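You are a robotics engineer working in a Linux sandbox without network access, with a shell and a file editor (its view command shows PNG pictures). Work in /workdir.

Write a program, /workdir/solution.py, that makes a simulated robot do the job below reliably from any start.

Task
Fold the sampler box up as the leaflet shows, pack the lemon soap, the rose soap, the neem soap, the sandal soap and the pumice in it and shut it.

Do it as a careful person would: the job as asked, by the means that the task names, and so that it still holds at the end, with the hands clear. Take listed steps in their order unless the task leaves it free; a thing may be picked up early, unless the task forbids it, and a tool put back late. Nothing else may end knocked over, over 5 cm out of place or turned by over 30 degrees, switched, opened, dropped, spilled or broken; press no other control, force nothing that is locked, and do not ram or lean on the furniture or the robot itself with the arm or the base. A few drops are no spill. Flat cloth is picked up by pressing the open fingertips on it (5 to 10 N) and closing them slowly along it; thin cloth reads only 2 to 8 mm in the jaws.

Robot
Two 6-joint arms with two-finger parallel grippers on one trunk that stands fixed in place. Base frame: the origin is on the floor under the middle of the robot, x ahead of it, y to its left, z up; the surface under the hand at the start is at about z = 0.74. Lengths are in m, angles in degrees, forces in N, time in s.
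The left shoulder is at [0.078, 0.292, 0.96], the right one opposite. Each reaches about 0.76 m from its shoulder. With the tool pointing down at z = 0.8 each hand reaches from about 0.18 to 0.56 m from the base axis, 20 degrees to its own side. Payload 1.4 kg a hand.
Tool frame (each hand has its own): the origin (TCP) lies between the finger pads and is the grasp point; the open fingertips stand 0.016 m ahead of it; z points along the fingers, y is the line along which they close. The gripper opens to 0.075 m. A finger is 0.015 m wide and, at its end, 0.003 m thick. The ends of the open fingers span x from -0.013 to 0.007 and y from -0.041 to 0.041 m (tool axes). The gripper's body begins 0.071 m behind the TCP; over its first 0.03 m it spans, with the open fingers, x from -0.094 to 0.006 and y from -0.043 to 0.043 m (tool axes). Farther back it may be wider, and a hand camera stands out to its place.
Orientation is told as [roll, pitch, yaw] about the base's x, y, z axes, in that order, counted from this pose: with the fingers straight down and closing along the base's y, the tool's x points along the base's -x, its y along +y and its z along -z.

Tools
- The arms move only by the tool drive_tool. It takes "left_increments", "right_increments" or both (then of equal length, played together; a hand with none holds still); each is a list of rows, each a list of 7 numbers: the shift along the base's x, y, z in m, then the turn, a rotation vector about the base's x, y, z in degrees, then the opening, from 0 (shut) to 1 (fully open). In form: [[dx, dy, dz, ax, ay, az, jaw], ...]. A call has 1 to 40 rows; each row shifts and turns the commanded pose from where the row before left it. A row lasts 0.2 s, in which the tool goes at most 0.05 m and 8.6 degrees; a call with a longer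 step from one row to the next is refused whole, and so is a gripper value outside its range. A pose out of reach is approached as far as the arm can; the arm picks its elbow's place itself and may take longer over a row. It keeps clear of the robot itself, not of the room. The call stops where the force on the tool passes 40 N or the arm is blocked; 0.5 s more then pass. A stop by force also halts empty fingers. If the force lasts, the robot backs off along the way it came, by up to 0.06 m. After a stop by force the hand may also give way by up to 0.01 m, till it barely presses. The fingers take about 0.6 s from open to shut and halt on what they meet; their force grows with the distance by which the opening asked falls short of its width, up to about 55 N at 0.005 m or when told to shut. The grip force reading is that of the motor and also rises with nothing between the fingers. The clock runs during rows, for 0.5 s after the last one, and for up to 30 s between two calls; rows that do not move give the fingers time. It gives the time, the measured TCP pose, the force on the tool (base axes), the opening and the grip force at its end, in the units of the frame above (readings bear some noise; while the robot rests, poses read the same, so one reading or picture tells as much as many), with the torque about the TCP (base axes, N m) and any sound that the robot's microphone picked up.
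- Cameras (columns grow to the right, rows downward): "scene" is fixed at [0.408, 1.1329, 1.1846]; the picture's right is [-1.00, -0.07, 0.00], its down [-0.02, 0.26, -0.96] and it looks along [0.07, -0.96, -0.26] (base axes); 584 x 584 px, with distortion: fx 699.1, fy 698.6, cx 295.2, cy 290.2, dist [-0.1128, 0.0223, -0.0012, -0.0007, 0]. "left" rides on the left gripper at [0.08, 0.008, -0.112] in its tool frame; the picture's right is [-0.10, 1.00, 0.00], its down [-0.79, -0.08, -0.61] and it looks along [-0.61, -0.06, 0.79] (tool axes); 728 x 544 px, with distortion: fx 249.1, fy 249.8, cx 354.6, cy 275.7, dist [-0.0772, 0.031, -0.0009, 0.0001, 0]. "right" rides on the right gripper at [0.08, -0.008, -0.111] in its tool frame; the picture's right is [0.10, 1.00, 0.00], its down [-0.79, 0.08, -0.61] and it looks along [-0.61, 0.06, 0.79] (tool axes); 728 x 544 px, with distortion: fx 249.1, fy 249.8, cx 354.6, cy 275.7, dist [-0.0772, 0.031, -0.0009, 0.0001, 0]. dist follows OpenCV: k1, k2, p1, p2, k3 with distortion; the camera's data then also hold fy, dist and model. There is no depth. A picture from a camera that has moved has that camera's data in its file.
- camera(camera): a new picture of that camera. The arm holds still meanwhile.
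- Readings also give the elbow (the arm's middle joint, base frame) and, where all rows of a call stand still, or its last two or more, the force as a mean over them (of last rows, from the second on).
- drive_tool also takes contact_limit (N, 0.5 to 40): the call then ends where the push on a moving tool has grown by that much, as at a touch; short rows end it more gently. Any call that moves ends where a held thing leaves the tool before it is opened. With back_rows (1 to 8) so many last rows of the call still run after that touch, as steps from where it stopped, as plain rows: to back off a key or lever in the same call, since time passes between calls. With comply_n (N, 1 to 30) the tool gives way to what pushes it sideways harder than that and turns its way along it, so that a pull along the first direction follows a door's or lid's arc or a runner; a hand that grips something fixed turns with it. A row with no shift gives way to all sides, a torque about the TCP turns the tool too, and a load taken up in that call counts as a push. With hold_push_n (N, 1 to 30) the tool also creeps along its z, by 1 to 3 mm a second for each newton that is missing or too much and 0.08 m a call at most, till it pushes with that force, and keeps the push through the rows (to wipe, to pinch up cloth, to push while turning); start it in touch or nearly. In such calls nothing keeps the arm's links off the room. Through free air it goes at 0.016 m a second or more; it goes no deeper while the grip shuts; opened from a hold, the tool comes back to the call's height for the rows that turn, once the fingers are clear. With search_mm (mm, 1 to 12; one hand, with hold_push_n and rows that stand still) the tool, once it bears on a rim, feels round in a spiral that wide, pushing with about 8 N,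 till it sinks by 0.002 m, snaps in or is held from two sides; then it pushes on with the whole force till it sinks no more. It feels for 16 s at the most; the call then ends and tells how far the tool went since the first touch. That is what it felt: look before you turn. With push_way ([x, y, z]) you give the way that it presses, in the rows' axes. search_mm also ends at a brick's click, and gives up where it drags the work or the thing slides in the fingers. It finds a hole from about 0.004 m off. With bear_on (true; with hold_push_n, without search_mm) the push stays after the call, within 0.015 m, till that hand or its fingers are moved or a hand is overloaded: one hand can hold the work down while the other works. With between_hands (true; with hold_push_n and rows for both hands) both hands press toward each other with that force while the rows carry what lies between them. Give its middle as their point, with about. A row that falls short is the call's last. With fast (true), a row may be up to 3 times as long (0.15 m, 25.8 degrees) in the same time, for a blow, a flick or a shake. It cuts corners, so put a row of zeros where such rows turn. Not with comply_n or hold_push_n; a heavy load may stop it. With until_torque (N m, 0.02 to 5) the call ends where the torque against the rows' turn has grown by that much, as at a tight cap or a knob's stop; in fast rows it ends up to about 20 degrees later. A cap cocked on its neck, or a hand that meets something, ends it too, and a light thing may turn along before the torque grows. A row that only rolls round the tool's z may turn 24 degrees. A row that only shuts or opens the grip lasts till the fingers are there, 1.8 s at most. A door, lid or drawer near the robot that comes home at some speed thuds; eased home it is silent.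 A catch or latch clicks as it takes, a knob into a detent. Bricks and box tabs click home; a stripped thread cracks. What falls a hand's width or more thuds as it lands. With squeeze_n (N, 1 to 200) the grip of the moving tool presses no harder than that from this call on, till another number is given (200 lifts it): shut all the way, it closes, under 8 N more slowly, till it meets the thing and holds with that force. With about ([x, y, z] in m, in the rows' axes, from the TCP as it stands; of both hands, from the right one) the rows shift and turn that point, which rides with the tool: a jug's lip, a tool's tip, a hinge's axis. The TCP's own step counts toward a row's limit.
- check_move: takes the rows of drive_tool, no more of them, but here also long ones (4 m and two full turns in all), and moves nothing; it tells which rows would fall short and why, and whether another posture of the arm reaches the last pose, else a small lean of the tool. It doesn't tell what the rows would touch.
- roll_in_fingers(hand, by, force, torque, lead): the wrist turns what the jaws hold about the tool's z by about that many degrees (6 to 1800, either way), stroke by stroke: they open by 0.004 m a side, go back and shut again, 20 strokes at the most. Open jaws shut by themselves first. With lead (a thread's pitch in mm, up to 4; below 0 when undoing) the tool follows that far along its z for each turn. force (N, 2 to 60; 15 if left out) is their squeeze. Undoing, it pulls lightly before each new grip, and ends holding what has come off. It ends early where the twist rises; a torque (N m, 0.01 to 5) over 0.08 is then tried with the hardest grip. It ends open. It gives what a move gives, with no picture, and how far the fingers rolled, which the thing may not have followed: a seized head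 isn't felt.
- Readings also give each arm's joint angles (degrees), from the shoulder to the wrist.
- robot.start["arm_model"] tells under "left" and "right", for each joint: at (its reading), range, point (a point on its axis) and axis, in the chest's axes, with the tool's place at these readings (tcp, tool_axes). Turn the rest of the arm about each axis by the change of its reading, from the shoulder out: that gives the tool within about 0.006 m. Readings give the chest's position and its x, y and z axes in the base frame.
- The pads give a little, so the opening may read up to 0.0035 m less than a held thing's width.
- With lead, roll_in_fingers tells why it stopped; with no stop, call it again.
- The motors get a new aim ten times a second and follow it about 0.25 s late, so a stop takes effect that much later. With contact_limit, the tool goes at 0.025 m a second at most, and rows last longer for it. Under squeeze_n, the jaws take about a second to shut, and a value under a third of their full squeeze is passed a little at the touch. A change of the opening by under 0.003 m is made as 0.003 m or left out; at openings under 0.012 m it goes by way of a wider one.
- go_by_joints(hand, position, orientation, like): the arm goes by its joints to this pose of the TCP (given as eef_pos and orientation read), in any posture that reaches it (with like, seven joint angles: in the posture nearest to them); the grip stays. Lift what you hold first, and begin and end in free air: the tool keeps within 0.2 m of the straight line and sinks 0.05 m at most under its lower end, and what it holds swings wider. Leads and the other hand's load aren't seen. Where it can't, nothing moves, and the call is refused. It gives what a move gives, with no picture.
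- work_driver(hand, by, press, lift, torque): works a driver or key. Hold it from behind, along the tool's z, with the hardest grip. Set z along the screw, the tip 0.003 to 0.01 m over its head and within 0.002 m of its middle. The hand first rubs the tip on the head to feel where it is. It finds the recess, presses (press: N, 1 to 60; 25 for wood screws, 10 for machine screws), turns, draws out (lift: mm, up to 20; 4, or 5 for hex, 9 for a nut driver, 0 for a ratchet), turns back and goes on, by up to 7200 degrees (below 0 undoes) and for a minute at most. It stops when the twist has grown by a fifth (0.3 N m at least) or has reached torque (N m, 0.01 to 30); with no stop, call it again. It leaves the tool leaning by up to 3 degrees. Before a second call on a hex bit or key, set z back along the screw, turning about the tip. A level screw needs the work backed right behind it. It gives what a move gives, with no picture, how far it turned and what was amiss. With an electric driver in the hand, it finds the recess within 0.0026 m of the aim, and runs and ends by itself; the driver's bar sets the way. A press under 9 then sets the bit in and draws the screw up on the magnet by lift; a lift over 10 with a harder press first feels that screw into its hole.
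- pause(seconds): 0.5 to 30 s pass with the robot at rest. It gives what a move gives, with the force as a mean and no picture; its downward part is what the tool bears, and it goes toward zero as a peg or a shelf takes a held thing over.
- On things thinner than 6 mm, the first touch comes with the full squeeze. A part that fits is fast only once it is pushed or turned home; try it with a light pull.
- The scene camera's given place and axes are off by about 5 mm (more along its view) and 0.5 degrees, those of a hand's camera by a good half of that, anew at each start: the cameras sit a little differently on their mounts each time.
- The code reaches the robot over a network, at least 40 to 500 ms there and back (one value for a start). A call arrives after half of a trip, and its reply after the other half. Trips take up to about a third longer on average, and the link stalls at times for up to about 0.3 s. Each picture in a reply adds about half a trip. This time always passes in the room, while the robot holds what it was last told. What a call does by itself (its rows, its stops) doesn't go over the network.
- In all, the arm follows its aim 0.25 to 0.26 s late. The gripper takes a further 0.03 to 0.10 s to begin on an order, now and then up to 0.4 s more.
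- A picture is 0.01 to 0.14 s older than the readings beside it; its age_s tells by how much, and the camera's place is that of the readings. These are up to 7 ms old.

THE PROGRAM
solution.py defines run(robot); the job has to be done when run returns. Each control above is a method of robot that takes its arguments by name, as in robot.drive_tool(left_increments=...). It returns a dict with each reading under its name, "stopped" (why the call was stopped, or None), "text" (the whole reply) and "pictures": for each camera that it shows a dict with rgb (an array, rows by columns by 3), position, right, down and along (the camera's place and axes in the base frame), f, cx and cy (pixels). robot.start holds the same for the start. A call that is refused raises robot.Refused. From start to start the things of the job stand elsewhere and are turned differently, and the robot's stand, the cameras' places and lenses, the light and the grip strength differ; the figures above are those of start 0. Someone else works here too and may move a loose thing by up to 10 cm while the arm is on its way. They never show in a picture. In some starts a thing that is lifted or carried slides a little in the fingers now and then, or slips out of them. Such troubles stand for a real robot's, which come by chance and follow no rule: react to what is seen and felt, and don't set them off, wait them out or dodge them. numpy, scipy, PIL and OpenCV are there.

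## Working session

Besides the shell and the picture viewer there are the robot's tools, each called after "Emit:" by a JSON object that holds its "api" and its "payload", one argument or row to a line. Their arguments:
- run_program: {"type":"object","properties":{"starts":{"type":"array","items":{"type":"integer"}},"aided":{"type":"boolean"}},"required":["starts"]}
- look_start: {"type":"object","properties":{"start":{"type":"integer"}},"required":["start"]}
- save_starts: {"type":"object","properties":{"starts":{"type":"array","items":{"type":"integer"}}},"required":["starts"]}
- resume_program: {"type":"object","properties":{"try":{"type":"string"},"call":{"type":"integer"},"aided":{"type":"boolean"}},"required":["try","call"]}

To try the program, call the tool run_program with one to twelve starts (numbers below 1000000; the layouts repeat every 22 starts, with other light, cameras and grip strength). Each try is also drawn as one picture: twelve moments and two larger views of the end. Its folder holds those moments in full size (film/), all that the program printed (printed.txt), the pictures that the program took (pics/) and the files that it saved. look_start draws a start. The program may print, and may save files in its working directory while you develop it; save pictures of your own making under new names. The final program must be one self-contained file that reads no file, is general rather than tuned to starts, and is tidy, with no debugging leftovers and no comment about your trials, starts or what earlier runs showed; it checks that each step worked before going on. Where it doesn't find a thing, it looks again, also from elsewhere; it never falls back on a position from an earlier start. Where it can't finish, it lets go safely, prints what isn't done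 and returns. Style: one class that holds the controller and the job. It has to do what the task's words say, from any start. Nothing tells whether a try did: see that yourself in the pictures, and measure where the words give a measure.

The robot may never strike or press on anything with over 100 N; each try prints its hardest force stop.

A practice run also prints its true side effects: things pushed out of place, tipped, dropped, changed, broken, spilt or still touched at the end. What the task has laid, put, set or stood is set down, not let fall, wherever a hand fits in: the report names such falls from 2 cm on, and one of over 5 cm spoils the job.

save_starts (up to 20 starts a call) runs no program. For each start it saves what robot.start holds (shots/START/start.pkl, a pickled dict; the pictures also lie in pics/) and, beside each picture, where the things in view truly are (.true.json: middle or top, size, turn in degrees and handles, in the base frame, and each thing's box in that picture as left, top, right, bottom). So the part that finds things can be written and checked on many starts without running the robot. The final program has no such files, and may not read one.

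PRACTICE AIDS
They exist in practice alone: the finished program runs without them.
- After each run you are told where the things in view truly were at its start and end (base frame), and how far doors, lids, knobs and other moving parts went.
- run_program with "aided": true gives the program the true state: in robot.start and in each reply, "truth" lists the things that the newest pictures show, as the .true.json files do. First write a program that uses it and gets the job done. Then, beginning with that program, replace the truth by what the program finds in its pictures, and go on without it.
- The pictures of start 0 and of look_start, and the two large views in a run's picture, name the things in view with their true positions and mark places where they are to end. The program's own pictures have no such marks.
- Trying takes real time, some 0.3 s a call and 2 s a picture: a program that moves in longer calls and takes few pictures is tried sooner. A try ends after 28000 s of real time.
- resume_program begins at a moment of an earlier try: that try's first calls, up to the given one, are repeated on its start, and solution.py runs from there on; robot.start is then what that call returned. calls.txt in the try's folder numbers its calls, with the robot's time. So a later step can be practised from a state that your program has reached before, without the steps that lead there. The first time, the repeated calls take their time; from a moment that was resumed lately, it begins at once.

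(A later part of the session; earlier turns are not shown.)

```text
start 181: the program ran to its end; ended at 655 s after 336 calls; force stops 2, the hardest at 62 N; side effects: none; picture: runs/126_start181/film.png
truly, at the start (base frame, m): sampler box middle [0.314, -0.044, 0.741], turned -85.0 degrees; lemon soap middle [0.5, 0.256, 0.749], turned -23.0 degrees; sampler box inside top [0.315, -0.044, 0.743], turned -85.0 degrees; rose soap middle [0.33, -0.234, 0.749], turned -56.0 degrees; neem soap middle [0.275, 0.207, 0.749], turned -58.0 degrees; sandal soap middle [0.569, -0.26, 0.749], turned -25.0 degrees; pumice middle [0.38, 0.165, 0.749], turned -73.0 degrees; sampler box left side middle [0.305, 0.061, 0.741], turned to -0.0 degrees (shut 90.0, open 0.0); sampler box right side middle [0.322, -0.15, 0.741], turned to -0.0 degrees (shut 90.0, open 0.0); sampler box right front ear middle [0.232, -0.158, 0.741], turned to -0.0 degrees (shut 90.0, open 0.0); sampler box left front ear middle [0.215, 0.054, 0.741], turned to -0.0 degrees (shut 90.0, open 0.0); sampler box left back ear middle [0.393, 0.069, 0.741], turned to 0.0 degrees (shut 90.0, open 0.0); sampler box right back ear middle [0.411, -0.143, 0.741], turned to 0.0 degrees (shut 90.0, open 0.0); sampler box front wall middle [0.225, -0.052, 0.741], turned to -0.0 degrees (shut 90.0, open 0.0); sampler box wall top middle [0.197, -0.054, 0.741], turned to -0.0 degrees (shut 90.0, open 0.0); sampler box back wall middle [0.403, -0.037, 0.741], turned to -0.0 degrees (shut 90.0, open 0.0)
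truly, at the end (base frame, m): sampler box middle [0.395, 0.017, 0.742], turned -90.0 degrees; lemon soap middle [0.5, 0.256, 0.749], turned -23.0 degrees; sampler box inside top [0.397, 0.017, 0.743], turned -90.0 degrees; rose soap middle [0.33, -0.234, 0.749], turned -56.0 degrees; neem soap middle [0.275, 0.207, 0.749], turned -58.0 degrees; sandal soap middle [0.569, -0.26, 0.749], turned -25.0 degrees; pumice middle [0.38, 0.213, 0.749], turned 0.0 degrees; red tray middle [0.302, -0.48, 0.754], turned -90.0 degrees; sampler box left side middle [0.395, 0.098, 0.766], turned to 90.1 degrees (shut 90.0, open 0.0); sampler box left front ear middle [0.332, 0.068, 0.766], turned to 85.8 degrees (shut 90.0, open 0.0); sampler box right side middle [0.396, -0.066, 0.766], turned to 87.3 degrees (shut 90.0, open 0.0); bristle head middle [0.465, -0.425, 0.758], turned -90.0 degrees; sampler box right front ear middle [0.333, -0.037, 0.767], turned to 87.7 degrees (shut 90.0, open 0.0); drain grid middle [0.535, -0.345, 0.748], turned -90.0 degrees; sampler box inner wall middle [0.252, 0.016, 0.753], turned to 1.0 degrees (shut 90.0, open 0.0); sampler box left back ear middle [0.461, 0.071, 0.766], turned to 80.4 degrees (shut 90.0, open 0.0)
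truly, parts that move: sampler box left side turns from 90 (shut) to 0 (open) degrees: -0 at the start, -0 to 156.4 on the way, 90.1 at the end; sampler box right side turns from 90 (shut) to 0 (open) degrees: -0 at the start, -0 to 155.1 on the way, 87.3 at the end; sampler box right front ear turns from 90 (shut) to 0 (open) degrees: -0 at the start, -60 to 151.5 on the way, 87.7 at the end; sampler box left front ear turns from 90 (shut) to 0 (open) degrees: -0 at the start, -64.5 to 149.2 on the way, 85.8 at the end; sampler box left back ear turns from 90 (shut) to 0 (open) degrees: 0 at the start, -59.2 to 152.1 on the way, 80.4 at the end; sampler box right back ear turns from 90 (shut) to 0 (open) degrees: 0 at the start, -57.3 to 156.4 on the way, 91.7 at the end; sampler box front wall turns from 90 (shut) to 0 (open) degrees: -0 at the start, -0.2 to 43.6 on the way, 7.3 at the end; sampler box wall top turns from 90 (shut) to 0 (open) degrees: -0 at the start, -0.2 to 1.4 on the way, 1.3 at the end
Trouble while trying to lock the front wall: the inner wall has not come down
Trouble while trying to lock the front wall: the inner wall has not come down
Trouble while trying to lock the front wall: stopped in row 3 (right hand): the force on the tool passed its limit at 56 N (the readings are from after the stop); the commanded pose is now the measured one
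Trouble while trying to lock the front wall: stopped in row 3 (right hand): the force on the tool passed its limit at 62 N (the readings are from after the stop); the commanded pose is now the measured one
Not done: lock the front wall; crease the back wall; fold the lid; pack the soaps and the pumice; shut the lid; press the lid home

start 182: the program ran to its end; ended at 1033 s after 441 calls; force stops 0; side effects: none; picture: runs/126_start182/film.png
truly, at the start (base frame, m): sampler box middle [0.381, -0.091, 0.741], turned -105.0 degrees; lemon soap middle [0.229, 0.129, 0.749], turned -110.0 degrees; sampler box inside top [0.383, -0.092, 0.743], turned -105.0 degrees; rose soap middle [0.247, -0.261, 0.749], turned 167.0 degrees; neem soap middle [0.298, 0.153, 0.749], turned 119.0 degrees; sandal soap middle [0.389, -0.365, 0.749], turned 97.0 degrees; pumice middle [0.493, 0.126, 0.749], turned -88.0 degrees; sampler box left front ear middle [0.322, 0.035, 0.741], turned to -0.0 degrees (shut 90.0, open 0.0); sampler box inner wall middle [0.241, -0.053, 0.741], turned to 0.0 degrees (shut 90.0, open 0.0); sampler box wall top middle [0.268, -0.06, 0.741], turned to -0.0 degrees (shut 90.0, open 0.0); sampler box right front ear middle [0.266, -0.17, 0.741], turned to -0.0 degrees (shut 90.0, open 0.0); sampler box front wall middle [0.295, -0.068, 0.741], turned to -0.0 degrees (shut 90.0, open 0.0); sampler box right side middle [0.353, -0.194, 0.741], turned to -0.0 degrees (shut 90.0, open 0.0); sampler box left side middle [0.409, 0.011, 0.741], turned to -0.0 degrees (shut 90.0, open 0.0); sampler box right back ear middle [0.438, -0.217, 0.741], turned to 0.0 degrees (shut 90.0, open 0.0); sampler box back wall middle [0.467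, -0.115, 0.741], turned to -0.0 degrees (shut 90.0, open 0.0)
truly, at the end (base frame, m): red tray middle [0.302, -0.53, 0.754], turned -90.0 degrees; sampler box left side middle [0.35, 0.009, 0.766], turned to 89.9 degrees (shut 90.0, open 0.0); bristle head middle [0.465, -0.475, 0.758], turned -90.0 degrees; sampler box right side middle [0.357, -0.154, 0.766], turned to 90.6 degrees (shut 90.0, open 0.0); sampler box left lid wing middle [0.355, 0.001, 0.772], turned to 100.2 degrees (shut 90.0, open 0.0); drain grid middle [0.535, -0.395, 0.748], turned -90.0 degrees; sampler box left back ear middle [0.413, -0.016, 0.766], turned to 89.4 degrees (shut 90.0, open 0.0); sampler box wall top middle [0.292, -0.075, 0.791], turned to 85.7 degrees (shut 90.0, open 0.0); sampler box lid flap middle [0.301, -0.075, 0.769], turned to 86.7 degrees (shut 90.0, open 0.0); sampler box front wall middle [0.289, -0.076, 0.766], turned to 89.4 degrees (shut 90.0, open 0.0); sampler box inner wall middle [0.296, -0.075, 0.767], turned to 93.5 degrees (shut 90.0, open 0.0); sampler box lid middle [0.361, -0.072, 0.79], turned to 93.0 degrees (shut 90.0, open 0.0); drip dish middle [0.475, -0.58, 0.756], turned -90.0 degrees; soap chamber middle [0.555, -0.49, 0.759], turned -90.0 degrees; sampler box back wall middle [0.419, -0.07, 0.766], turned to 87.5 degrees (shut 90.0, open 0.0); push cap middle [0.565, -0.575, 0.75], turned -90.0 degrees
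truly, parts that move: sampler box left front ear turns from 90 (shut) to 0 (open) degrees: -0 at the start, -61.2 to 151.9 on the way, 89.6 at the end; sampler box inner wall turns from 90 (shut) to 0 (open) degrees: 0 at the start, 0 to 111.2 on the way, 93.5 at the end; sampler box wall top turns from 90 (shut) to 0 (open) degrees: -0 at the start, -0 to 97.7 on the way, 85.7 at the end; sampler box right front ear turns from 90 (shut) to 0 (open) degrees: -0 at the start, -63.3 to 151.7 on the way, 89.6 at the end; sampler box front wall turns from 90 (shut) to 0 (open) degrees: -0 at the start, -0 to 90.1 on the way, 89.4 at the end; sampler box right side turns from 90 (shut) to 0 (open) degrees: -0 at the start, -0 to 156 on the way, 90.6 at the end; sampler box left side turns from 90 (shut) to 0 (open) degrees: -0 at the start, -0 to 155.6 on the way, 89.9 at the end; sampler box right back ear turns from 90 (shut) to 0 (open) degrees: 0 at the start, -59.2 to 153.4 on the way, 89.5 at the end
Trouble while trying to pack the soaps and the pumice: stopped in row 6 (left hand): the held thing left the tool; the commanded pose is now the measured one

start 183: the program ran to its end; ended at 840 s after 434 calls; force stops 0; side effects: none; picture: runs/126_start183/film.png
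truly, at the start (base frame, m): sampler box middle [0.395, -0.022, 0.741], turned -103.0 degrees; lemon soap middle [0.366, 0.201, 0.749], turned -100.0 degrees; sampler box inside top [0.397, -0.022, 0.743], turned -103.0 degrees; rose soap middle [0.594, -0.285, 0.749], turned -19.0 degrees; neem soap middle [0.275, 0.199, 0.749], turned -76.0 degrees; sandal soap middle [0.308, -0.264, 0.749], turned -116.0 degrees; pumice middle [0.59, 0.183, 0.749], turned -101.0 degrees; sampler box right front ear middle [0.283, -0.104, 0.741], turned to -0.0 degrees (shut 90.0, open 0.0); sampler box right side middle [0.371, -0.125, 0.741], turned to -0.0 degrees (shut 90.0, open 0.0); sampler box front wall middle [0.308, -0.001, 0.741], turned to -0.0 degrees (shut 90.0, open 0.0); sampler box wall top middle [0.281, 0.005, 0.741], turned to -0.0 degrees (shut 90.0, open 0.0); sampler box inner wall middle [0.254, 0.012, 0.741], turned to 0.0 degrees (shut 90.0, open 0.0); sampler box right back ear middle [0.457, -0.145, 0.741], turned to 0.0 degrees (shut 90.0, open 0.0); sampler box left front ear middle [0.332, 0.102, 0.741], turned to -0.0 degrees (shut 90.0, open 0.0); sampler box back wall middle [0.482, -0.042, 0.741], turned to -0.0 degrees (shut 90.0, open 0.0); sampler box left side middle [0.42, 0.082, 0.741], turned to -0.0 degrees (shut 90.0, open 0.0)
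truly, at the end (base frame, m): red tray middle [0.352, -0.53, 0.754], turned -90.0 degrees; sampler box left side middle [0.35, 0.024, 0.766], turned to 90.2 degrees (shut 90.0, open 0.0); sampler box left lid wing middle [0.354, 0.016, 0.774], turned to 99.6 degrees (shut 90.0, open 0.0); sampler box right side middle [0.351, -0.139, 0.766], turned to 90.2 degrees (shut 90.0, open 0.0); sampler box right lid wing middle [0.355, -0.132, 0.774], turned to 99.6 degrees (shut 90.0, open 0.0); bristle head middle [0.515, -0.475, 0.758], turned -90.0 degrees; sampler box wall top middle [0.289, -0.058, 0.791], turned to 82.2 degrees (shut 90.0, open 0.0); sampler box lid flap middle [0.298, -0.058, 0.772], turned to 87.9 degrees (shut 90.0, open 0.0); sampler box inner wall middle [0.293, -0.058, 0.767], turned to 96.9 degrees (shut 90.0, open 0.0); sampler box lid middle [0.358, -0.058, 0.791], turned to 91.6 degrees (shut 90.0, open 0.0); sampler box front wall middle [0.286, -0.058, 0.766], turned to 89.5 degrees (shut 90.0, open 0.0); drain grid middle [0.585, -0.395, 0.748], turned -90.0 degrees; sampler box back wall middle [0.417, -0.057, 0.766], turned to 87.4 degrees (shut 90.0, open 0.0); drip dish middle [0.525, -0.58, 0.756], turned -90.0 degrees
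truly, parts that move: sampler box right front ear turns from 90 (shut) to 0 (open) degrees: -0 at the start, -61.2 to 152.5 on the way, 89.6 at the end; sampler box right side turns from 90 (shut) to 0 (open) degrees: -0 at the start, -0 to 155.4 on the way, 90.2 at the end; sampler box front wall turns from 90 (shut) to 0 (open) degrees: -0 at the start, -0 to 90.1 on the way, 89.5 at the end; sampler box wall top turns from 90 (shut) to 0 (open) degrees: -0 at the start, -0.1 to 97.8 on the way, 82.2 at the end; sampler box inner wall turns from 90 (shut) to 0 (open) degrees: 0 at the start, 0 to 111.2 on the way, 96.9 at the end; sampler box right back ear turns from 90 (shut) to 0 (open) degrees: 0 at the start, -58.3 to 153.2 on the way, 89.4 at the end; sampler box left front ear turns from 90 (shut) to 0 (open) degrees: -0 at the start, -62.9 to 154.3 on the way, 89.6 at the end; sampler box back wall turns from 90 (shut) to 0 (open) degrees: -0 at the start, -0.7 to 90.5 on the way, 87.4 at the end
Trouble while trying to pack the soaps and the pumice: the fingers missed the neem soap
Trouble while trying to pack the soaps and the pumice: stopped in row 2 (left hand): the held thing left the tool; the commanded pose is now the measured one

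start 184: the program ran to its end; ended at 854 s after 428 calls; force stops 0; side effects: none; picture: runs/126_start184/film.png
truly, at the start (base frame, m): sampler box middle [0.45, 0.046, 0.741], turned -65.0 degrees; lemon soap middle [0.341, 0.297, 0.749], turned -92.0 degrees; sampler box inside top [0.451, 0.047, 0.743], turned -65.0 degrees; rose soap middle [0.458, -0.2, 0.749], turned -68.0 degrees; neem soap middle [0.516, 0.28, 0.749], turned -5.0 degrees; sandal soap middle [0.362, -0.239, 0.749], turned -76.0 degrees; pumice middle [0.412, 0.247, 0.749], turned 156.0 degrees; sampler box left side middle [0.405, 0.142, 0.741], turned to -0.0 degrees (shut 90.0, open 0.0); sampler box left front ear middle [0.323, 0.104, 0.741], turned to -0.0 degrees (shut 90.0, open 0.0); sampler box inner wall middle [0.319, -0.015, 0.741], turned to -0.0 degrees (shut 90.0, open 0.0); sampler box left back ear middle [0.485, 0.18, 0.741], turned to 0.0 degrees (shut 90.0, open 0.0); sampler box right front ear middle [0.413, -0.088, 0.741], turned to -0.0 degrees (shut 90.0, open 0.0); sampler box wall top middle [0.344, -0.003, 0.741], turned to -0.0 degrees (shut 90.0, open 0.0); sampler box front wall middle [0.369, 0.008, 0.741], turned to -0.0 degrees (shut 90.0, open 0.0); sampler box right side middle [0.495, -0.05, 0.741], turned to -0.0 degrees (shut 90.0, open 0.0); sampler box back wall middle [0.531, 0.084, 0.741], turned to -0.0 degrees (shut 90.0, open 0.0)
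truly, at the end (base frame, m): sampler box middle [0.375, 0.037, 0.741], turned -93.0 degrees; rose soap middle [0.404, 0.037, 0.752], turned -3.0 degrees; neem soap middle [0.401, -0.008, 0.752], turned -2.0 degrees; sandal soap middle [0.35, 0.072, 0.752], turned -93.0 degrees; pumice middle [0.349, 0.007, 0.752], turned 87.0 degrees; sampler box right side middle [0.372, -0.044, 0.766], turned to 90.2 degrees (shut 90.0, open 0.0); red tray middle [0.402, -0.43, 0.754], turned -90.0 degrees; sampler box left side middle [0.379, 0.118, 0.766], turned to 90.8 degrees (shut 90.0, open 0.0); sampler box right lid wing middle [0.376, -0.037, 0.772], turned to 99.5 degrees (shut 90.0, open 0.0); sampler box left lid wing middle [0.383, 0.111, 0.772], turned to 99.7 degrees (shut 90.0, open 0.0); sampler box wall top middle [0.314, 0.04, 0.791], turned to 85.1 degrees (shut 90.0, open 0.0); sampler box left back ear middle [0.439, 0.088, 0.766], turned to 89.5 degrees (shut 90.0, open 0.0); sampler box front wall middle [0.311, 0.04, 0.766], turned to 89.4 degrees (shut 90.0, open 0.0); sampler box lid flap middle [0.322, 0.04, 0.77], turned to 86.9 degrees (shut 90.0, open 0.0); sampler box inner wall middle [0.318, 0.04, 0.767], turned to 94.0 degrees (shut 90.0, open 0.0); sampler box lid middle [0.383, 0.037, 0.79], turned to 92.7 degrees (shut 90.0, open 0.0)
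truly, parts that move: sampler box left side turns from 90 (shut) to 0 (open) degrees: -0 at the start, -0 to 154.4 on the way, 90.8 at the end; sampler box left front ear turns from 90 (shut) to 0 (open) degrees: -0 at the start, -57.7 to 152.5 on the way, 89.6 at the end; sampler box inner wall turns from 90 (shut) to 0 (open) degrees: -0 at the start, -0.1 to 111 on the way, 94 at the end; sampler box left back ear turns from 90 (shut) to 0 (open) degrees: 0 at the start, -57.7 to 154.4 on the way, 89.5 at the end; sampler box right front ear turns from 90 (shut) to 0 (open) degrees: -0 at the start, -60.1 to 153.4 on the way, 89.6 at the end; sampler box wall top turns from 90 (shut) to 0 (open) degrees: -0 at the start, -0.3 to 97.6 on the way, 85.1 at the end; sampler box front wall turns from 90 (shut) to 0 (open) degrees: -0 at the start, -0.1 to 90.4 on the way, 89.4 at the end; sampler box right side turns from 90 (shut) to 0 (open) degrees: -0 at the start, -0 to 155.1 on the way, 90.2 at the end

start 185: the program ran to its end; ended at 1017 s after 439 calls; force stops 0; side effects: none; picture: runs/126_start185/film.png
truly, at the start (base frame, m): sampler box middle [0.461, 0.059, 0.741], turned -95.0 degrees; lemon soap middle [0.531, 0.232, 0.749], turned 36.0 degrees; sampler box inside top [0.463, 0.059, 0.743], turned -95.0 degrees; rose soap middle [0.309, -0.189, 0.749], turned 97.0 degrees; neem soap middle [0.312, 0.238, 0.749], turned 130.0 degrees; sandal soap middle [0.453, -0.141, 0.749], turned -3.0 degrees; pumice middle [0.403, 0.251, 0.749], turned 19.0 degrees; sampler box right front ear middle [0.362, -0.039, 0.741], turned to -0.0 degrees (shut 90.0, open 0.0); sampler box right side middle [0.452, -0.047, 0.741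], turned to -0.0 degrees (shut 90.0, open 0.0); sampler box wall top middle [0.345, 0.069, 0.741], turned to -0.0 degrees (shut 90.0, open 0.0); sampler box inner wall middle [0.317, 0.072, 0.741], turned to -0.0 degrees (shut 90.0, open 0.0); sampler box front wall middle [0.372, 0.067, 0.741], turned to -0.0 degrees (shut 90.0, open 0.0); sampler box left front ear middle [0.38, 0.173, 0.741], turned to -0.0 degrees (shut 90.0, open 0.0); sampler box left side middle [0.471, 0.165, 0.741], turned to -0.0 degrees (shut 90.0, open 0.0); sampler box right back ear middle [0.541, -0.054, 0.741], turned to 0.0 degrees (shut 90.0, open 0.0); sampler box back wall middle [0.55, 0.052, 0.741], turned to -0.0 degrees (shut 90.0, open 0.0)
truly, at the end (base frame, m): sampler box middle [0.357, 0.027, 0.741], turned -92.0 degrees; rose soap middle [0.379, -0.018, 0.752], turned 177.0 degrees; neem soap middle [0.38, 0.024, 0.752], turned 177.0 degrees; pumice middle [0.329, -0.006, 0.752], turned 87.0 degrees; red tray middle [0.352, -0.43, 0.754], turned -90.0 degrees; sampler box right side middle [0.354, -0.055, 0.766], turned to 90.0 degrees (shut 90.0, open 0.0); sampler box left side middle [0.36, 0.108, 0.766], turned to 90.6 degrees (shut 90.0, open 0.0); sampler box right lid wing middle [0.359, -0.047, 0.773], turned to 100.7 degrees (shut 90.0, open 0.0); sampler box left lid wing middle [0.364, 0.1, 0.773], turned to 100.7 degrees (shut 90.0, open 0.0); sampler box right front ear middle [0.294, -0.023, 0.766], turned to 89.6 degrees (shut 90.0, open 0.0); bristle head middle [0.515, -0.375, 0.758], turned -90.0 degrees; sampler box left back ear middle [0.421, 0.078, 0.766], turned to 89.5 degrees (shut 90.0, open 0.0); sampler box wall top middle [0.296, 0.029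, 0.791], turned to 81.8 degrees (shut 90.0, open 0.0); sampler box lid flap middle [0.304, 0.029, 0.771], turned to 87.5 degrees (shut 90.0, open 0.0); sampler box front wall middle [0.292, 0.029, 0.766], turned to 89.5 degrees (shut 90.0, open 0.0); sampler box inner wall middle [0.299, 0.029, 0.767], turned to 97.3 degrees (shut 90.0, open 0.0)
truly, parts that move: sampler box right front ear turns from 90 (shut) to 0 (open) degrees: -0 at the start, -61 to 156 on the way, 89.6 at the end; sampler box right side turns from 90 (shut) to 0 (open) degrees: -0 at the start, -0 to 155.4 on the way, 90 at the end; sampler box wall top turns from 90 (shut) to 0 (open) degrees: -0 at the start, -0 to 97.8 on the way, 81.8 at the end; sampler box inner wall turns from 90 (shut) to 0 (open) degrees: -0 at the start, -0 to 109.4 on the way, 97.3 at the end; sampler box front wall turns from 90 (shut) to 0 (open) degrees: -0 at the start, -0 to 90.3 on the way, 89.5 at the end; sampler box left front ear turns from 90 (shut) to 0 (open) degrees: -0 at the start, -57.9 to 149.9 on the way, 89.6 at the end; sampler box left side turns from 90 (shut) to 0 (open) degrees: -0 at the start, -0 to 154.5 on the way, 90.6 at the end; sampler box right back ear turns from 90 (shut) to 0 (open) degrees: 0 at the start, -59.2 to 153.6 on the way, 89.4 at the end

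start 186: the program ran to its end; ended at 845 s after 427 calls; force stops 0; side effects: none; picture: runs/126_start186/film.png
truly, at the start (base frame, m): sampler box middle [0.379, 0.016, 0.741], turned -103.0 degrees; lemon soap middle [0.287, 0.25, 0.749], turned 61.0 degrees; sampler box inside top [0.381, 0.015, 0.743], turned -103.0 degrees; rose soap middle [0.273, -0.173, 0.749], turned -158.0 degrees; neem soap middle [0.361, 0.209, 0.749], turned -17.0 degrees; sandal soap middle [0.453, -0.177, 0.749], turned 165.0 degrees; pumice middle [0.465, 0.211, 0.749], turned -132.0 degrees; sampler box right side middle [0.356, -0.088, 0.741], turned to -0.0 degrees (shut 90.0, open 0.0); sampler box right front ear middle [0.268, -0.068, 0.741], turned to -0.0 degrees (shut 90.0, open 0.0); sampler box right back ear middle [0.442, -0.107, 0.741], turned to 0.0 degrees (shut 90.0, open 0.0); sampler box front wall middle [0.292, 0.035, 0.741], turned to -0.0 degrees (shut 90.0, open 0.0); sampler box left front ear middle [0.314, 0.139, 0.741], turned to -0.0 degrees (shut 90.0, open 0.0); sampler box wall top middle [0.265, 0.041, 0.741], turned to -0.0 degrees (shut 90.0, open 0.0); sampler box inner wall middle [0.238, 0.047, 0.741], turned to -0.0 degrees (shut 90.0, open 0.0); sampler box back wall middle [0.466, -0.004, 0.741], turned to -0.0 degrees (shut 90.0, open 0.0); sampler box left side middle [0.402, 0.119, 0.741], turned to -0.0 degrees (shut 90.0, open 0.0)
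truly, at the end (base frame, m): sampler box middle [0.352, 0.025, 0.741], turned -96.0 degrees; rose soap middle [0.329, 0.063, 0.752], turned 82.0 degrees; neem soap middle [0.373, -0.02, 0.752], turned -6.0 degrees; sandal soap middle [0.376, 0.024, 0.752], turned 174.0 degrees; pumice middle [0.322, -0.004, 0.752], turned 84.0 degrees; red tray middle [0.352, -0.43, 0.754], turned -90.0 degrees; sampler box left side middle [0.36, 0.106, 0.766], turned to 90.3 degrees (shut 90.0, open 0.0); sampler box right side middle [0.344, -0.056, 0.766], turned to 90.1 degrees (shut 90.0, open 0.0); sampler box left lid wing middle [0.363, 0.098, 0.773], turned to 100.3 degrees (shut 90.0, open 0.0); sampler box right lid wing middle [0.349, -0.049, 0.773], turned to 100.2 degrees (shut 90.0, open 0.0); bristle head middle [0.515, -0.375, 0.758], turned -90.0 degrees; sampler box wall top middle [0.291, 0.031, 0.791], turned to 85.1 degrees (shut 90.0, open 0.0); sampler box left back ear middle [0.419, 0.073, 0.766], turned to 89.4 degrees (shut 90.0, open 0.0); sampler box lid flap middle [0.299, 0.031, 0.771], turned to 87.4 degrees (shut 90.0, open 0.0); sampler box front wall middle [0.288, 0.032, 0.766], turned to 89.4 degrees (shut 90.0, open 0.0); sampler box inner wall middle [0.295, 0.031, 0.767], turned to 94.1 degrees (shut 90.0, open 0.0)
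truly, parts that move: sampler box right side turns from 90 (shut) to 0 (open) degrees: -0 at the start, -0 to 155.1 on the way, 90.1 at the end; sampler box right front ear turns from 90 (shut) to 0 (open) degrees: -0 at the start, -60.2 to 151 on the way, 89.6 at the end; sampler box right back ear turns from 90 (shut) to 0 (open) degrees: 0 at the start, -58.7 to 152.8 on the way, 89.4 at the end; sampler box front wall turns from 90 (shut) to 0 (open) degrees: -0 at the start, -0 to 90.3 on the way, 89.4 at the end; sampler box left front ear turns from 90 (shut) to 0 (open) degrees: -0 at the start, -54.9 to 150.2 on the way, 89.6 at the end; sampler box wall top turns from 90 (shut) to 0 (open) degrees: -0 at the start, -0 to 97.3 on the way, 85.1 at the end; sampler box inner wall turns from 90 (shut) to 0 (open) degrees: -0 at the start, -0 to 111.1 on the way, 94.1 at the end; sampler box back wall turns from 90 (shut) to 0 (open) degrees: -0 at the start, -0.8 to 90.5 on the way, 87.4 at the end

start 187: the program ran to its end; ended at 1085 s after 528 calls; force stops 0; side effects: none; picture: runs/126_start187/film.png
truly, at the start (base frame, m): sampler box middle [0.367, -0.115, 0.741], turned 95.0 degrees; lemon soap middle [0.282, 0.071, 0.749], turned -44.0 degrees; sampler box inside top [0.366, -0.115, 0.743], turned 95.0 degrees; rose soap middle [0.293, -0.31, 0.749], turned 9.0 degrees; neem soap middle [0.266, 0.172, 0.749], turned 139.0 degrees; sandal soap middle [0.22, -0.306, 0.749], turned 170.0 degrees; pumice middle [0.379, 0.141, 0.749], turned -151.0 degrees; sampler box right back ear middle [0.269, -0.017, 0.741], turned to 0.0 degrees (shut 90.0, open 0.0); sampler box right side middle [0.358, -0.009, 0.741],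 turned to -0.0 degrees (shut 90.0, open 0.0); sampler box right lid wing middle [0.183, -0.036, 0.741], turned to 0.0 degrees (shut 90.0, open 0.0); sampler box left back ear middle [0.288, -0.228, 0.741], turned to 0.0 degrees (shut 90.0, open 0.0); sampler box left side middle [0.377, -0.221, 0.741], turned to -0.0 degrees (shut 90.0, open 0.0); sampler box back wall middle [0.278, -0.123, 0.741], turned to -0.0 degrees (shut 90.0, open 0.0); sampler box left lid wing middle [0.2, -0.226, 0.741], turned to 0.0 degrees (shut 90.0, open 0.0); sampler box right front ear middle [0.448, -0.001, 0.741], turned to -0.0 degrees (shut 90.0, open 0.0); sampler box lid middle [0.195, -0.131, 0.741], turned to -0.0 degrees (shut 90.0, open 0.0)
truly, at the end (base frame, m): red tray middle [0.302, -0.53, 0.754], turned -90.0 degrees; sampler box left side middle [0.345, 0.028, 0.766], turned to 89.9 degrees (shut 90.0, open 0.0); sampler box left lid wing middle [0.35, 0.02, 0.774], turned to 99.8 degrees (shut 90.0, open 0.0); sampler box right side middle [0.352, -0.135, 0.766], turned to 91.0 degrees (shut 90.0, open 0.0); sampler box right lid wing middle [0.356, -0.127, 0.774], turned to 100.0 degrees (shut 90.0, open 0.0); bristle head middle [0.465, -0.475, 0.758], turned -90.0 degrees; sampler box left back ear middle [0.408, 0.003, 0.766], turned to 89.4 degrees (shut 90.0, open 0.0); drain grid middle [0.535, -0.395, 0.748], turned -90.0 degrees; sampler box wall top middle [0.287, -0.056, 0.791], turned to 81.5 degrees (shut 90.0, open 0.0); sampler box lid middle [0.356, -0.053, 0.792], turned to 91.3 degrees (shut 90.0, open 0.0); sampler box lid flap middle [0.296, -0.056, 0.773], turned to 88.2 degrees (shut 90.0, open 0.0); sampler box inner wall middle [0.291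, -0.056, 0.767], turned to 97.6 degrees (shut 90.0, open 0.0); sampler box front wall middle [0.284, -0.056, 0.766], turned to 89.5 degrees (shut 90.0, open 0.0); drip dish middle [0.475, -0.58, 0.756], turned -90.0 degrees; sampler box back wall middle [0.415, -0.051, 0.766], turned to 87.4 degrees (shut 90.0, open 0.0); soap chamber middle [0.555, -0.49, 0.759], turned -90.0 degrees
truly, parts that move: sampler box right back ear turns from 90 (shut) to 0 (open) degrees: 0 at the start, -59.2 to 155.9 on the way, 89.5 at the end; sampler box right side turns from 90 (shut) to 0 (open) degrees: -0 at the start, -0 to 156.1 on the way, 91 at the end; sampler box right lid wing turns from 90 (shut) to 0 (open) degrees: 0 at the start, -0.1 to 172 on the way, 100 at the end; sampler box left back ear turns from 90 (shut) to 0 (open) degrees: 0 at the start, -47.5 to 155.2 on the way, 89.4 at the end; sampler box left side turns from 90 (shut) to 0 (open) degrees: -0 at the start, -0 to 151.6 on the way, 89.9 at the end; sampler box back wall turns from 90 (shut) to 0 (open) degrees: -0 at the start, -0.7 to 90.5 on the way, 87.4 at the end; sampler box left lid wing turns from 90 (shut) to 0 (open) degrees: 0 at the start, 0 to 172 on the way, 99.8 at the end; sampler box right front ear turns from 90 (shut) to 0 (open) degrees: -0 at the start, -63.6 to 153.9 on the way, 89.6 at the end
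Trouble while trying to pack the soaps and the pumice: stopped in row 4 (left hand): the held thing left the tool; the commanded pose is now the measured one

start 188: the program ran to its end; ended at 923 s after 456 calls; force stops 0; side effects: none; picture: runs/126_start188/film.png
truly, at the start (base frame, m): sampler box middle [0.403, -0.018, 0.741], turned -102.0 degrees; lemon soap middle [0.341, 0.193, 0.749], turned 100.0 degrees; sampler box inside top [0.405, -0.018, 0.743], turned -102.0 degrees; rose soap middle [0.663, -0.262, 0.749], turned 171.0 degrees; neem soap middle [0.545, 0.215, 0.749], turned 34.0 degrees; sandal soap middle [0.393, -0.246, 0.749], turned 97.0 degrees; pumice middle [0.464, 0.2, 0.749], turned -48.0 degrees; sampler box right front ear middle [0.293, -0.103, 0.741], turned to -0.0 degrees (shut 90.0, open 0.0); sampler box right side middle [0.382, -0.121, 0.741], turned to -0.0 degrees (shut 90.0, open 0.0); sampler box left front ear middle [0.336, 0.105, 0.741], turned to -0.0 degrees (shut 90.0, open 0.0); sampler box left side middle [0.425, 0.086, 0.741], turned to -0.0 degrees (shut 90.0, open 0.0); sampler box front wall middle [0.316, 0.001, 0.741], turned to -0.0 degrees (shut 90.0, open 0.0); sampler box wall top middle [0.289, 0.006, 0.741], turned to -0.0 degrees (shut 90.0, open 0.0); sampler box inner wall middle [0.262, 0.012, 0.741], turned to -0.0 degrees (shut 90.0, open 0.0); sampler box right back ear middle [0.469, -0.139, 0.741], turned to 0.0 degrees (shut 90.0, open 0.0); sampler box left back ear middle [0.512, 0.068, 0.741], turned to 0.0 degrees (shut 90.0, open 0.0)
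truly, at the end (base frame, m): red tray middle [0.402, -0.48, 0.754], turned -90.0 degrees; sampler box left side middle [0.344, 0.043, 0.766], turned to 90.0 degrees (shut 90.0, open 0.0); sampler box left lid wing middle [0.349, 0.036, 0.773], turned to 99.7 degrees (shut 90.0, open 0.0); sampler box right side middle [0.357, -0.119, 0.766], turned to 91.5 degrees (shut 90.0, open 0.0); sampler box right lid wing middle [0.36, -0.112, 0.773], turned to 99.9 degrees (shut 90.0, open 0.0); sampler box left back ear middle [0.408, 0.02, 0.766], turned to 89.4 degrees (shut 90.0, open 0.0); sampler box wall top middle [0.289, -0.043, 0.791], turned to 85.3 degrees (shut 90.0, open 0.0); sampler box lid middle [0.358, -0.038, 0.791], turned to 92.3 degrees (shut 90.0, open 0.0); sampler box lid flap middle [0.297, -0.043, 0.771], turned to 87.3 degrees (shut 90.0, open 0.0); sampler box front wall middle [0.286, -0.043, 0.766], turned to 89.4 degrees (shut 90.0, open 0.0); sampler box inner wall middle [0.293, -0.043, 0.767], turned to 93.8 degrees (shut 90.0, open 0.0); bristle head middle [0.565, -0.425, 0.758], turned -90.0 degrees; sampler box back wall middle [0.416, -0.034, 0.766], turned to 87.4 degrees (shut 90.0, open 0.0); drip dish middle [0.575, -0.53, 0.756], turned -90.0 degrees; drain grid middle [0.635, -0.345, 0.748], turned -90.0 degrees; soap chamber middle [0.655, -0.44, 0.759], turned -90.0 degrees
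truly, parts that move: sampler box right front ear turns from 90 (shut) to 0 (open) degrees: -0 at the start, -52.7 to 151 on the way, 89.6 at the end; sampler box right side turns from 90 (shut) to 0 (open) degrees: -0 at the start, -0 to 153 on the way, 91.5 at the end; sampler box left front ear turns from 90 (shut) to 0 (open) degrees: -0 at the start, -54.6 to 150.6 on the way, 89.6 at the end; sampler box left side turns from 90 (shut) to 0 (open) degrees: -0 at the start, -0 to 153.6 on the way, 90 at the end; sampler box front wall turns from 90 (shut) to 0 (open) degrees: -0 at the start, -0 to 90.1 on the way, 89.4 at the end; sampler box wall top turns from 90 (shut) to 0 (open) degrees: -0 at the start, -0 to 97.7 on the way, 85.3 at the end; sampler box inner wall turns from 90 (shut) to 0 (open) degrees: -0 at the start, -0 to 111.4 on the way, 93.8 at the end; sampler box right back ear turns from 90 (shut) to 0 (open) degrees: 0 at the start, -52.7 to 154.8 on the way, 89.5 at the end

start 189: the program ran to its end; ended at 956 s after 415 calls; force stops 0; side effects: none; picture: runs/126_start189/film.png
truly, at the start (base frame, m): sampler box middle [0.439, 0.145, 0.741], turned -85.0 degrees; lemon soap middle [0.32, 0.324, 0.749], turned 29.0 degrees; sampler box inside top [0.441, 0.145, 0.743], turned -85.0 degrees; rose soap middle [0.293, -0.191, 0.749], turned 52.0 degrees; neem soap middle [0.453, 0.348, 0.749], turned -124.0 degrees; sandal soap middle [0.485, -0.145, 0.749], turned 99.0 degrees; pumice middle [0.592, 0.326, 0.749], turned -49.0 degrees; sampler box left front ear middle [0.34, 0.243, 0.741], turned to -0.0 degrees (shut 90.0, open 0.0); sampler box right front ear middle [0.358, 0.031, 0.741], turned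 to -0.0 degrees (shut 90.0, open 0.0); sampler box wall top middle [0.322, 0.135, 0.741], turned to -0.0 degrees (shut 90.0, open 0.0); sampler box front wall middle [0.35, 0.137, 0.741], turned to -0.0 degrees (shut 90.0, open 0.0); sampler box inner wall middle [0.295, 0.133, 0.741], turned to 0.0 degrees (shut 90.0, open 0.0); sampler box left side middle [0.43, 0.25, 0.741], turned to -0.0 degrees (shut 90.0, open 0.0); sampler box right side middle [0.448, 0.039, 0.741], turned to -0.0 degrees (shut 90.0, open 0.0); sampler box left back ear middle [0.519, 0.258, 0.741], turned to 0.0 degrees (shut 90.0, open 0.0); sampler box back wall middle [0.528, 0.152, 0.741], turned to -0.0 degrees (shut 90.0, open 0.0)
truly, at the end (base frame, m): sampler box middle [0.364, 0.056, 0.741], turned -93.0 degrees; neem soap middle [0.389, 0.013, 0.752], turned 177.0 degrees; sandal soap middle [0.393, 0.056, 0.752], turned 175.0 degrees; pumice middle [0.336, 0.027, 0.752], turned -94.0 degrees; red tray middle [0.352, -0.38, 0.754], turned -90.0 degrees; sampler box right side middle [0.36, -0.025, 0.766], turned to 90.2 degrees (shut 90.0, open 0.0); sampler box left side middle [0.369, 0.137, 0.766], turned to 91.0 degrees (shut 90.0, open 0.0); sampler box right lid wing middle [0.364, -0.018, 0.773], turned to 100.7 degrees (shut 90.0, open 0.0); sampler box left lid wing middle [0.373, 0.129, 0.773], turned to 100.6 degrees (shut 90.0, open 0.0); bristle head middle [0.515, -0.325, 0.758], turned -90.0 degrees; sampler box wall top middle [0.303, 0.059, 0.791], turned to 81.1 degrees (shut 90.0, open 0.0); sampler box left back ear middle [0.429, 0.106, 0.765], turned to 89.5 degrees (shut 90.0, open 0.0); sampler box lid flap middle [0.311, 0.059, 0.77], turned to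 87.1 degrees (shut 90.0, open 0.0); sampler box front wall middle [0.3, 0.06, 0.766], turned to 89.5 degrees (shut 90.0, open 0.0); sampler box inner wall middle [0.307, 0.059, 0.767], turned to 98.0 degrees (shut 90.0, open 0.0); sampler box lid middle [0.371, 0.055, 0.79], turned to 92.5 degrees (shut 90.0, open 0.0)
truly, parts that move: sampler box left front ear turns from 90 (shut) to 0 (open) degrees: -0 at the start, -59.7 to 154.5 on the way, 89.6 at the end; sampler box right front ear turns from 90 (shut) to 0 (open) degrees: -0 at the start, -47.7 to 152.7 on the way, 89.6 at the end; sampler box wall top turns from 90 (shut) to 0 (open) degrees: -0 at the start, -0 to 97.6 on the way, 81.1 at the end; sampler box front wall turns from 90 (shut) to 0 (open) degrees: -0 at the start, -0 to 90.5 on the way, 89.5 at the end; sampler box inner wall turns from 90 (shut) to 0 (open) degrees: 0 at the start, 0 to 110.2 on the way, 98 at the end; sampler box left side turns from 90 (shut) to 0 (open) degrees: -0 at the start, -0 to 155 on the way, 91 at the end; sampler box right side turns from 90 (shut) to 0 (open) degrees: -0 at the start, -0 to 151.6 on the way, 90.2 at the end; sampler box left back ear turns from 90 (shut) to 0 (open) degrees: 0 at the start, -59.3 to 152.3 on the way, 89.5 at the end
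```

```bash
cd /workdir; grep -n camera runs/126_start181/calls.txt | awk -F: '{print $2}' | awk '{printf "%s@%s ", $1, $2}'; echo; grep pause runs/126_start181/calls.txt | awk '{printf "%s@%s ", $1, $2}'; echo; ls runs/126_start181/pics | grep png | tr '\n' ' '
```

```text
1@0.1 2@0.5 3@0.8 4@1.1 7@6.3 9@8.7 11@10.8 13@13.8 15@16.0 18@22.2 20@24.4 22@26.5 24@29.5 26@32.0 27@32.3 29@37.4 38@50.3 41@54.3 44@60.2 49@69.2 52@78.3 56@86.0 72@137.7 75@142.4 80@147.3 83@153.9 87@161.5 103@213.0 106@216.9 111@225.2 124@257.5 127@261.5 132@269.8 145@302.1 148@307.8 153@315.4 158@324.3 170@353.3 173@358.6 177@365.6 182@374.4 195@404.2 198@409.5 201@416.3 211@439.4 215@447.3 222@455.9 235@486.0 239@492.1 242@497.4 245@502.5 250@511.3 256@518.5 269@545.1 273@551.1 277@557.3 281@563.5 285@571.8 291@579.5 298@591.3 301@596.6 304@601.6 307@606.8 311@614.8 317@622.8 324@634.4 327@639.7 331@645.6 335@651.5 
66@125.0 97@200.3 117@246.5 138@291.1 163@341.6 187@391.7 206@428.1 
000_left.png 000_right.png 000_scene.png 001_scene.png 002_left.png 003_right.png 004_scene.png 008_right.png 010_right.png 012_right.png 015_right.png 017_right.png 021_left.png 023_left.png 025_left.png 028_left.png 030_left.png 031_scene.png 033_left.png 045_left.png 048_left.png 052_right.png 059_left.png 063_right.png 069_left.png 092_left.png 096_left.png 101_left.png 105_left.png 109_right.png 130_right.png 133_right.png 139_left.png 154_left.png 157_left.png 163_right.png 178_right.png 181_left.png 187_right.png 192_left.png 206_left.png 209_right.png 213_left.png 219_right.png 233_right.png 236_left.png 240_left.png 251_right.png 255_left.png 262_right.png 276_left.png 281_right.png 284_left.png 287_right.png 292_left.png 299_right.png 313_left.png 317_right.png 321_left.png 325_right.png 329_left.png 336_right.png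 343_left.png 346_right.png 349_left.png 353_right.png 357_left.png 363_right.png 370_left.png 374_right.png 378_left.png 382_right.png 
```

View /workdir/runs/126_start181/film.png

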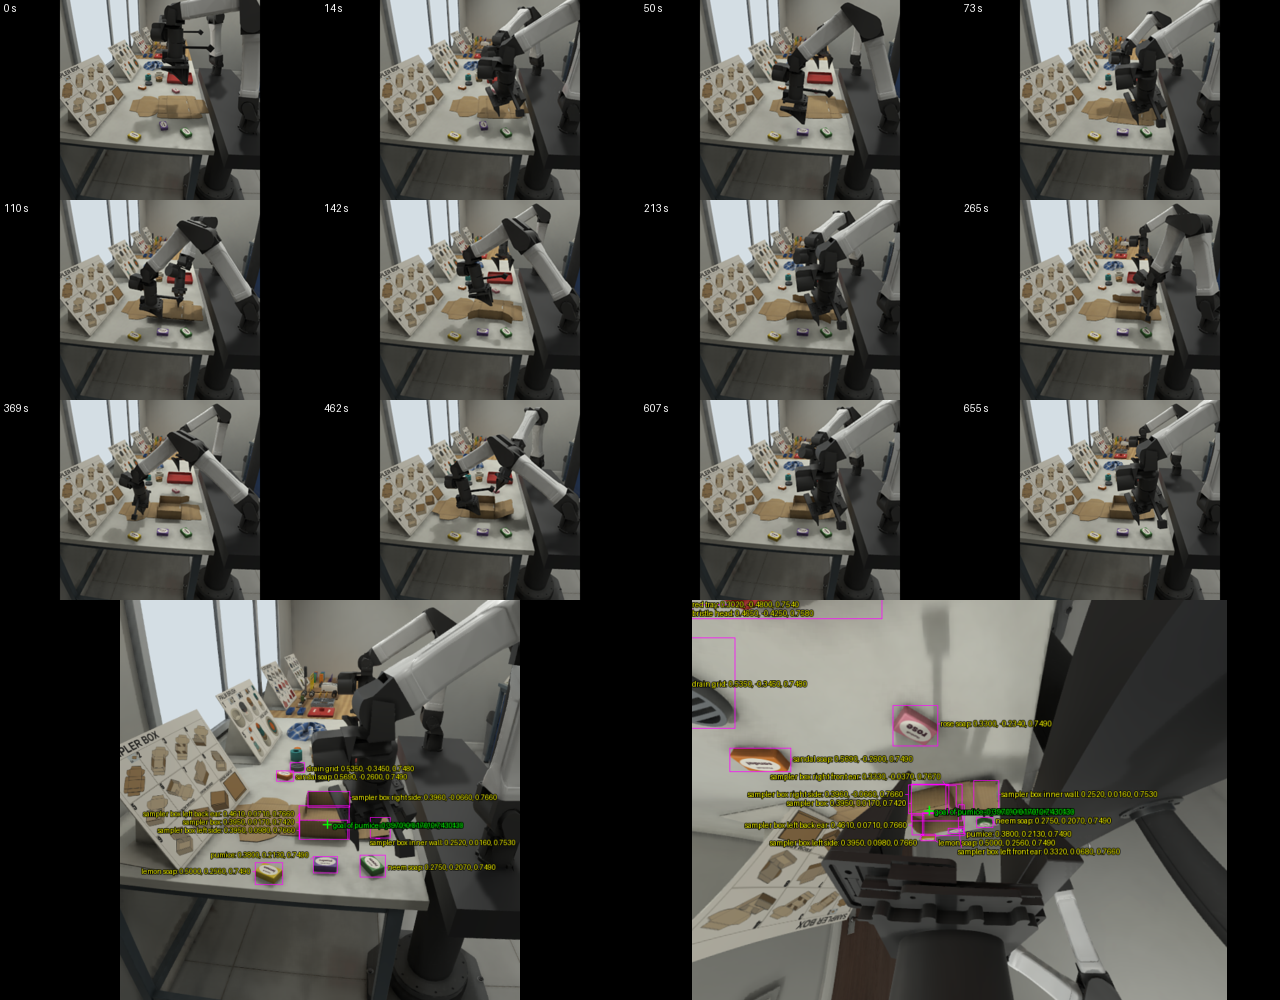

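```bash
cd /workdir && python3 - <<'EOF'
import cv2, numpy as np
fs='251_right 255_left 262_right 276_left 281_right 299_right'.split()
ims=[cv2.imread(f'runs/126_start181/pics/{f}.png') for f in fs]
for f,i in zip(fs,ims): cv2.putText(i,f,(10,25),0,0.8,(0,255,255),2)
cv2.imwrite('v/a.png',np.vstack([np.hstack(ims[i:i+2]) for i in (0,2,4)]))
EOF
```

```text
(no output)
```

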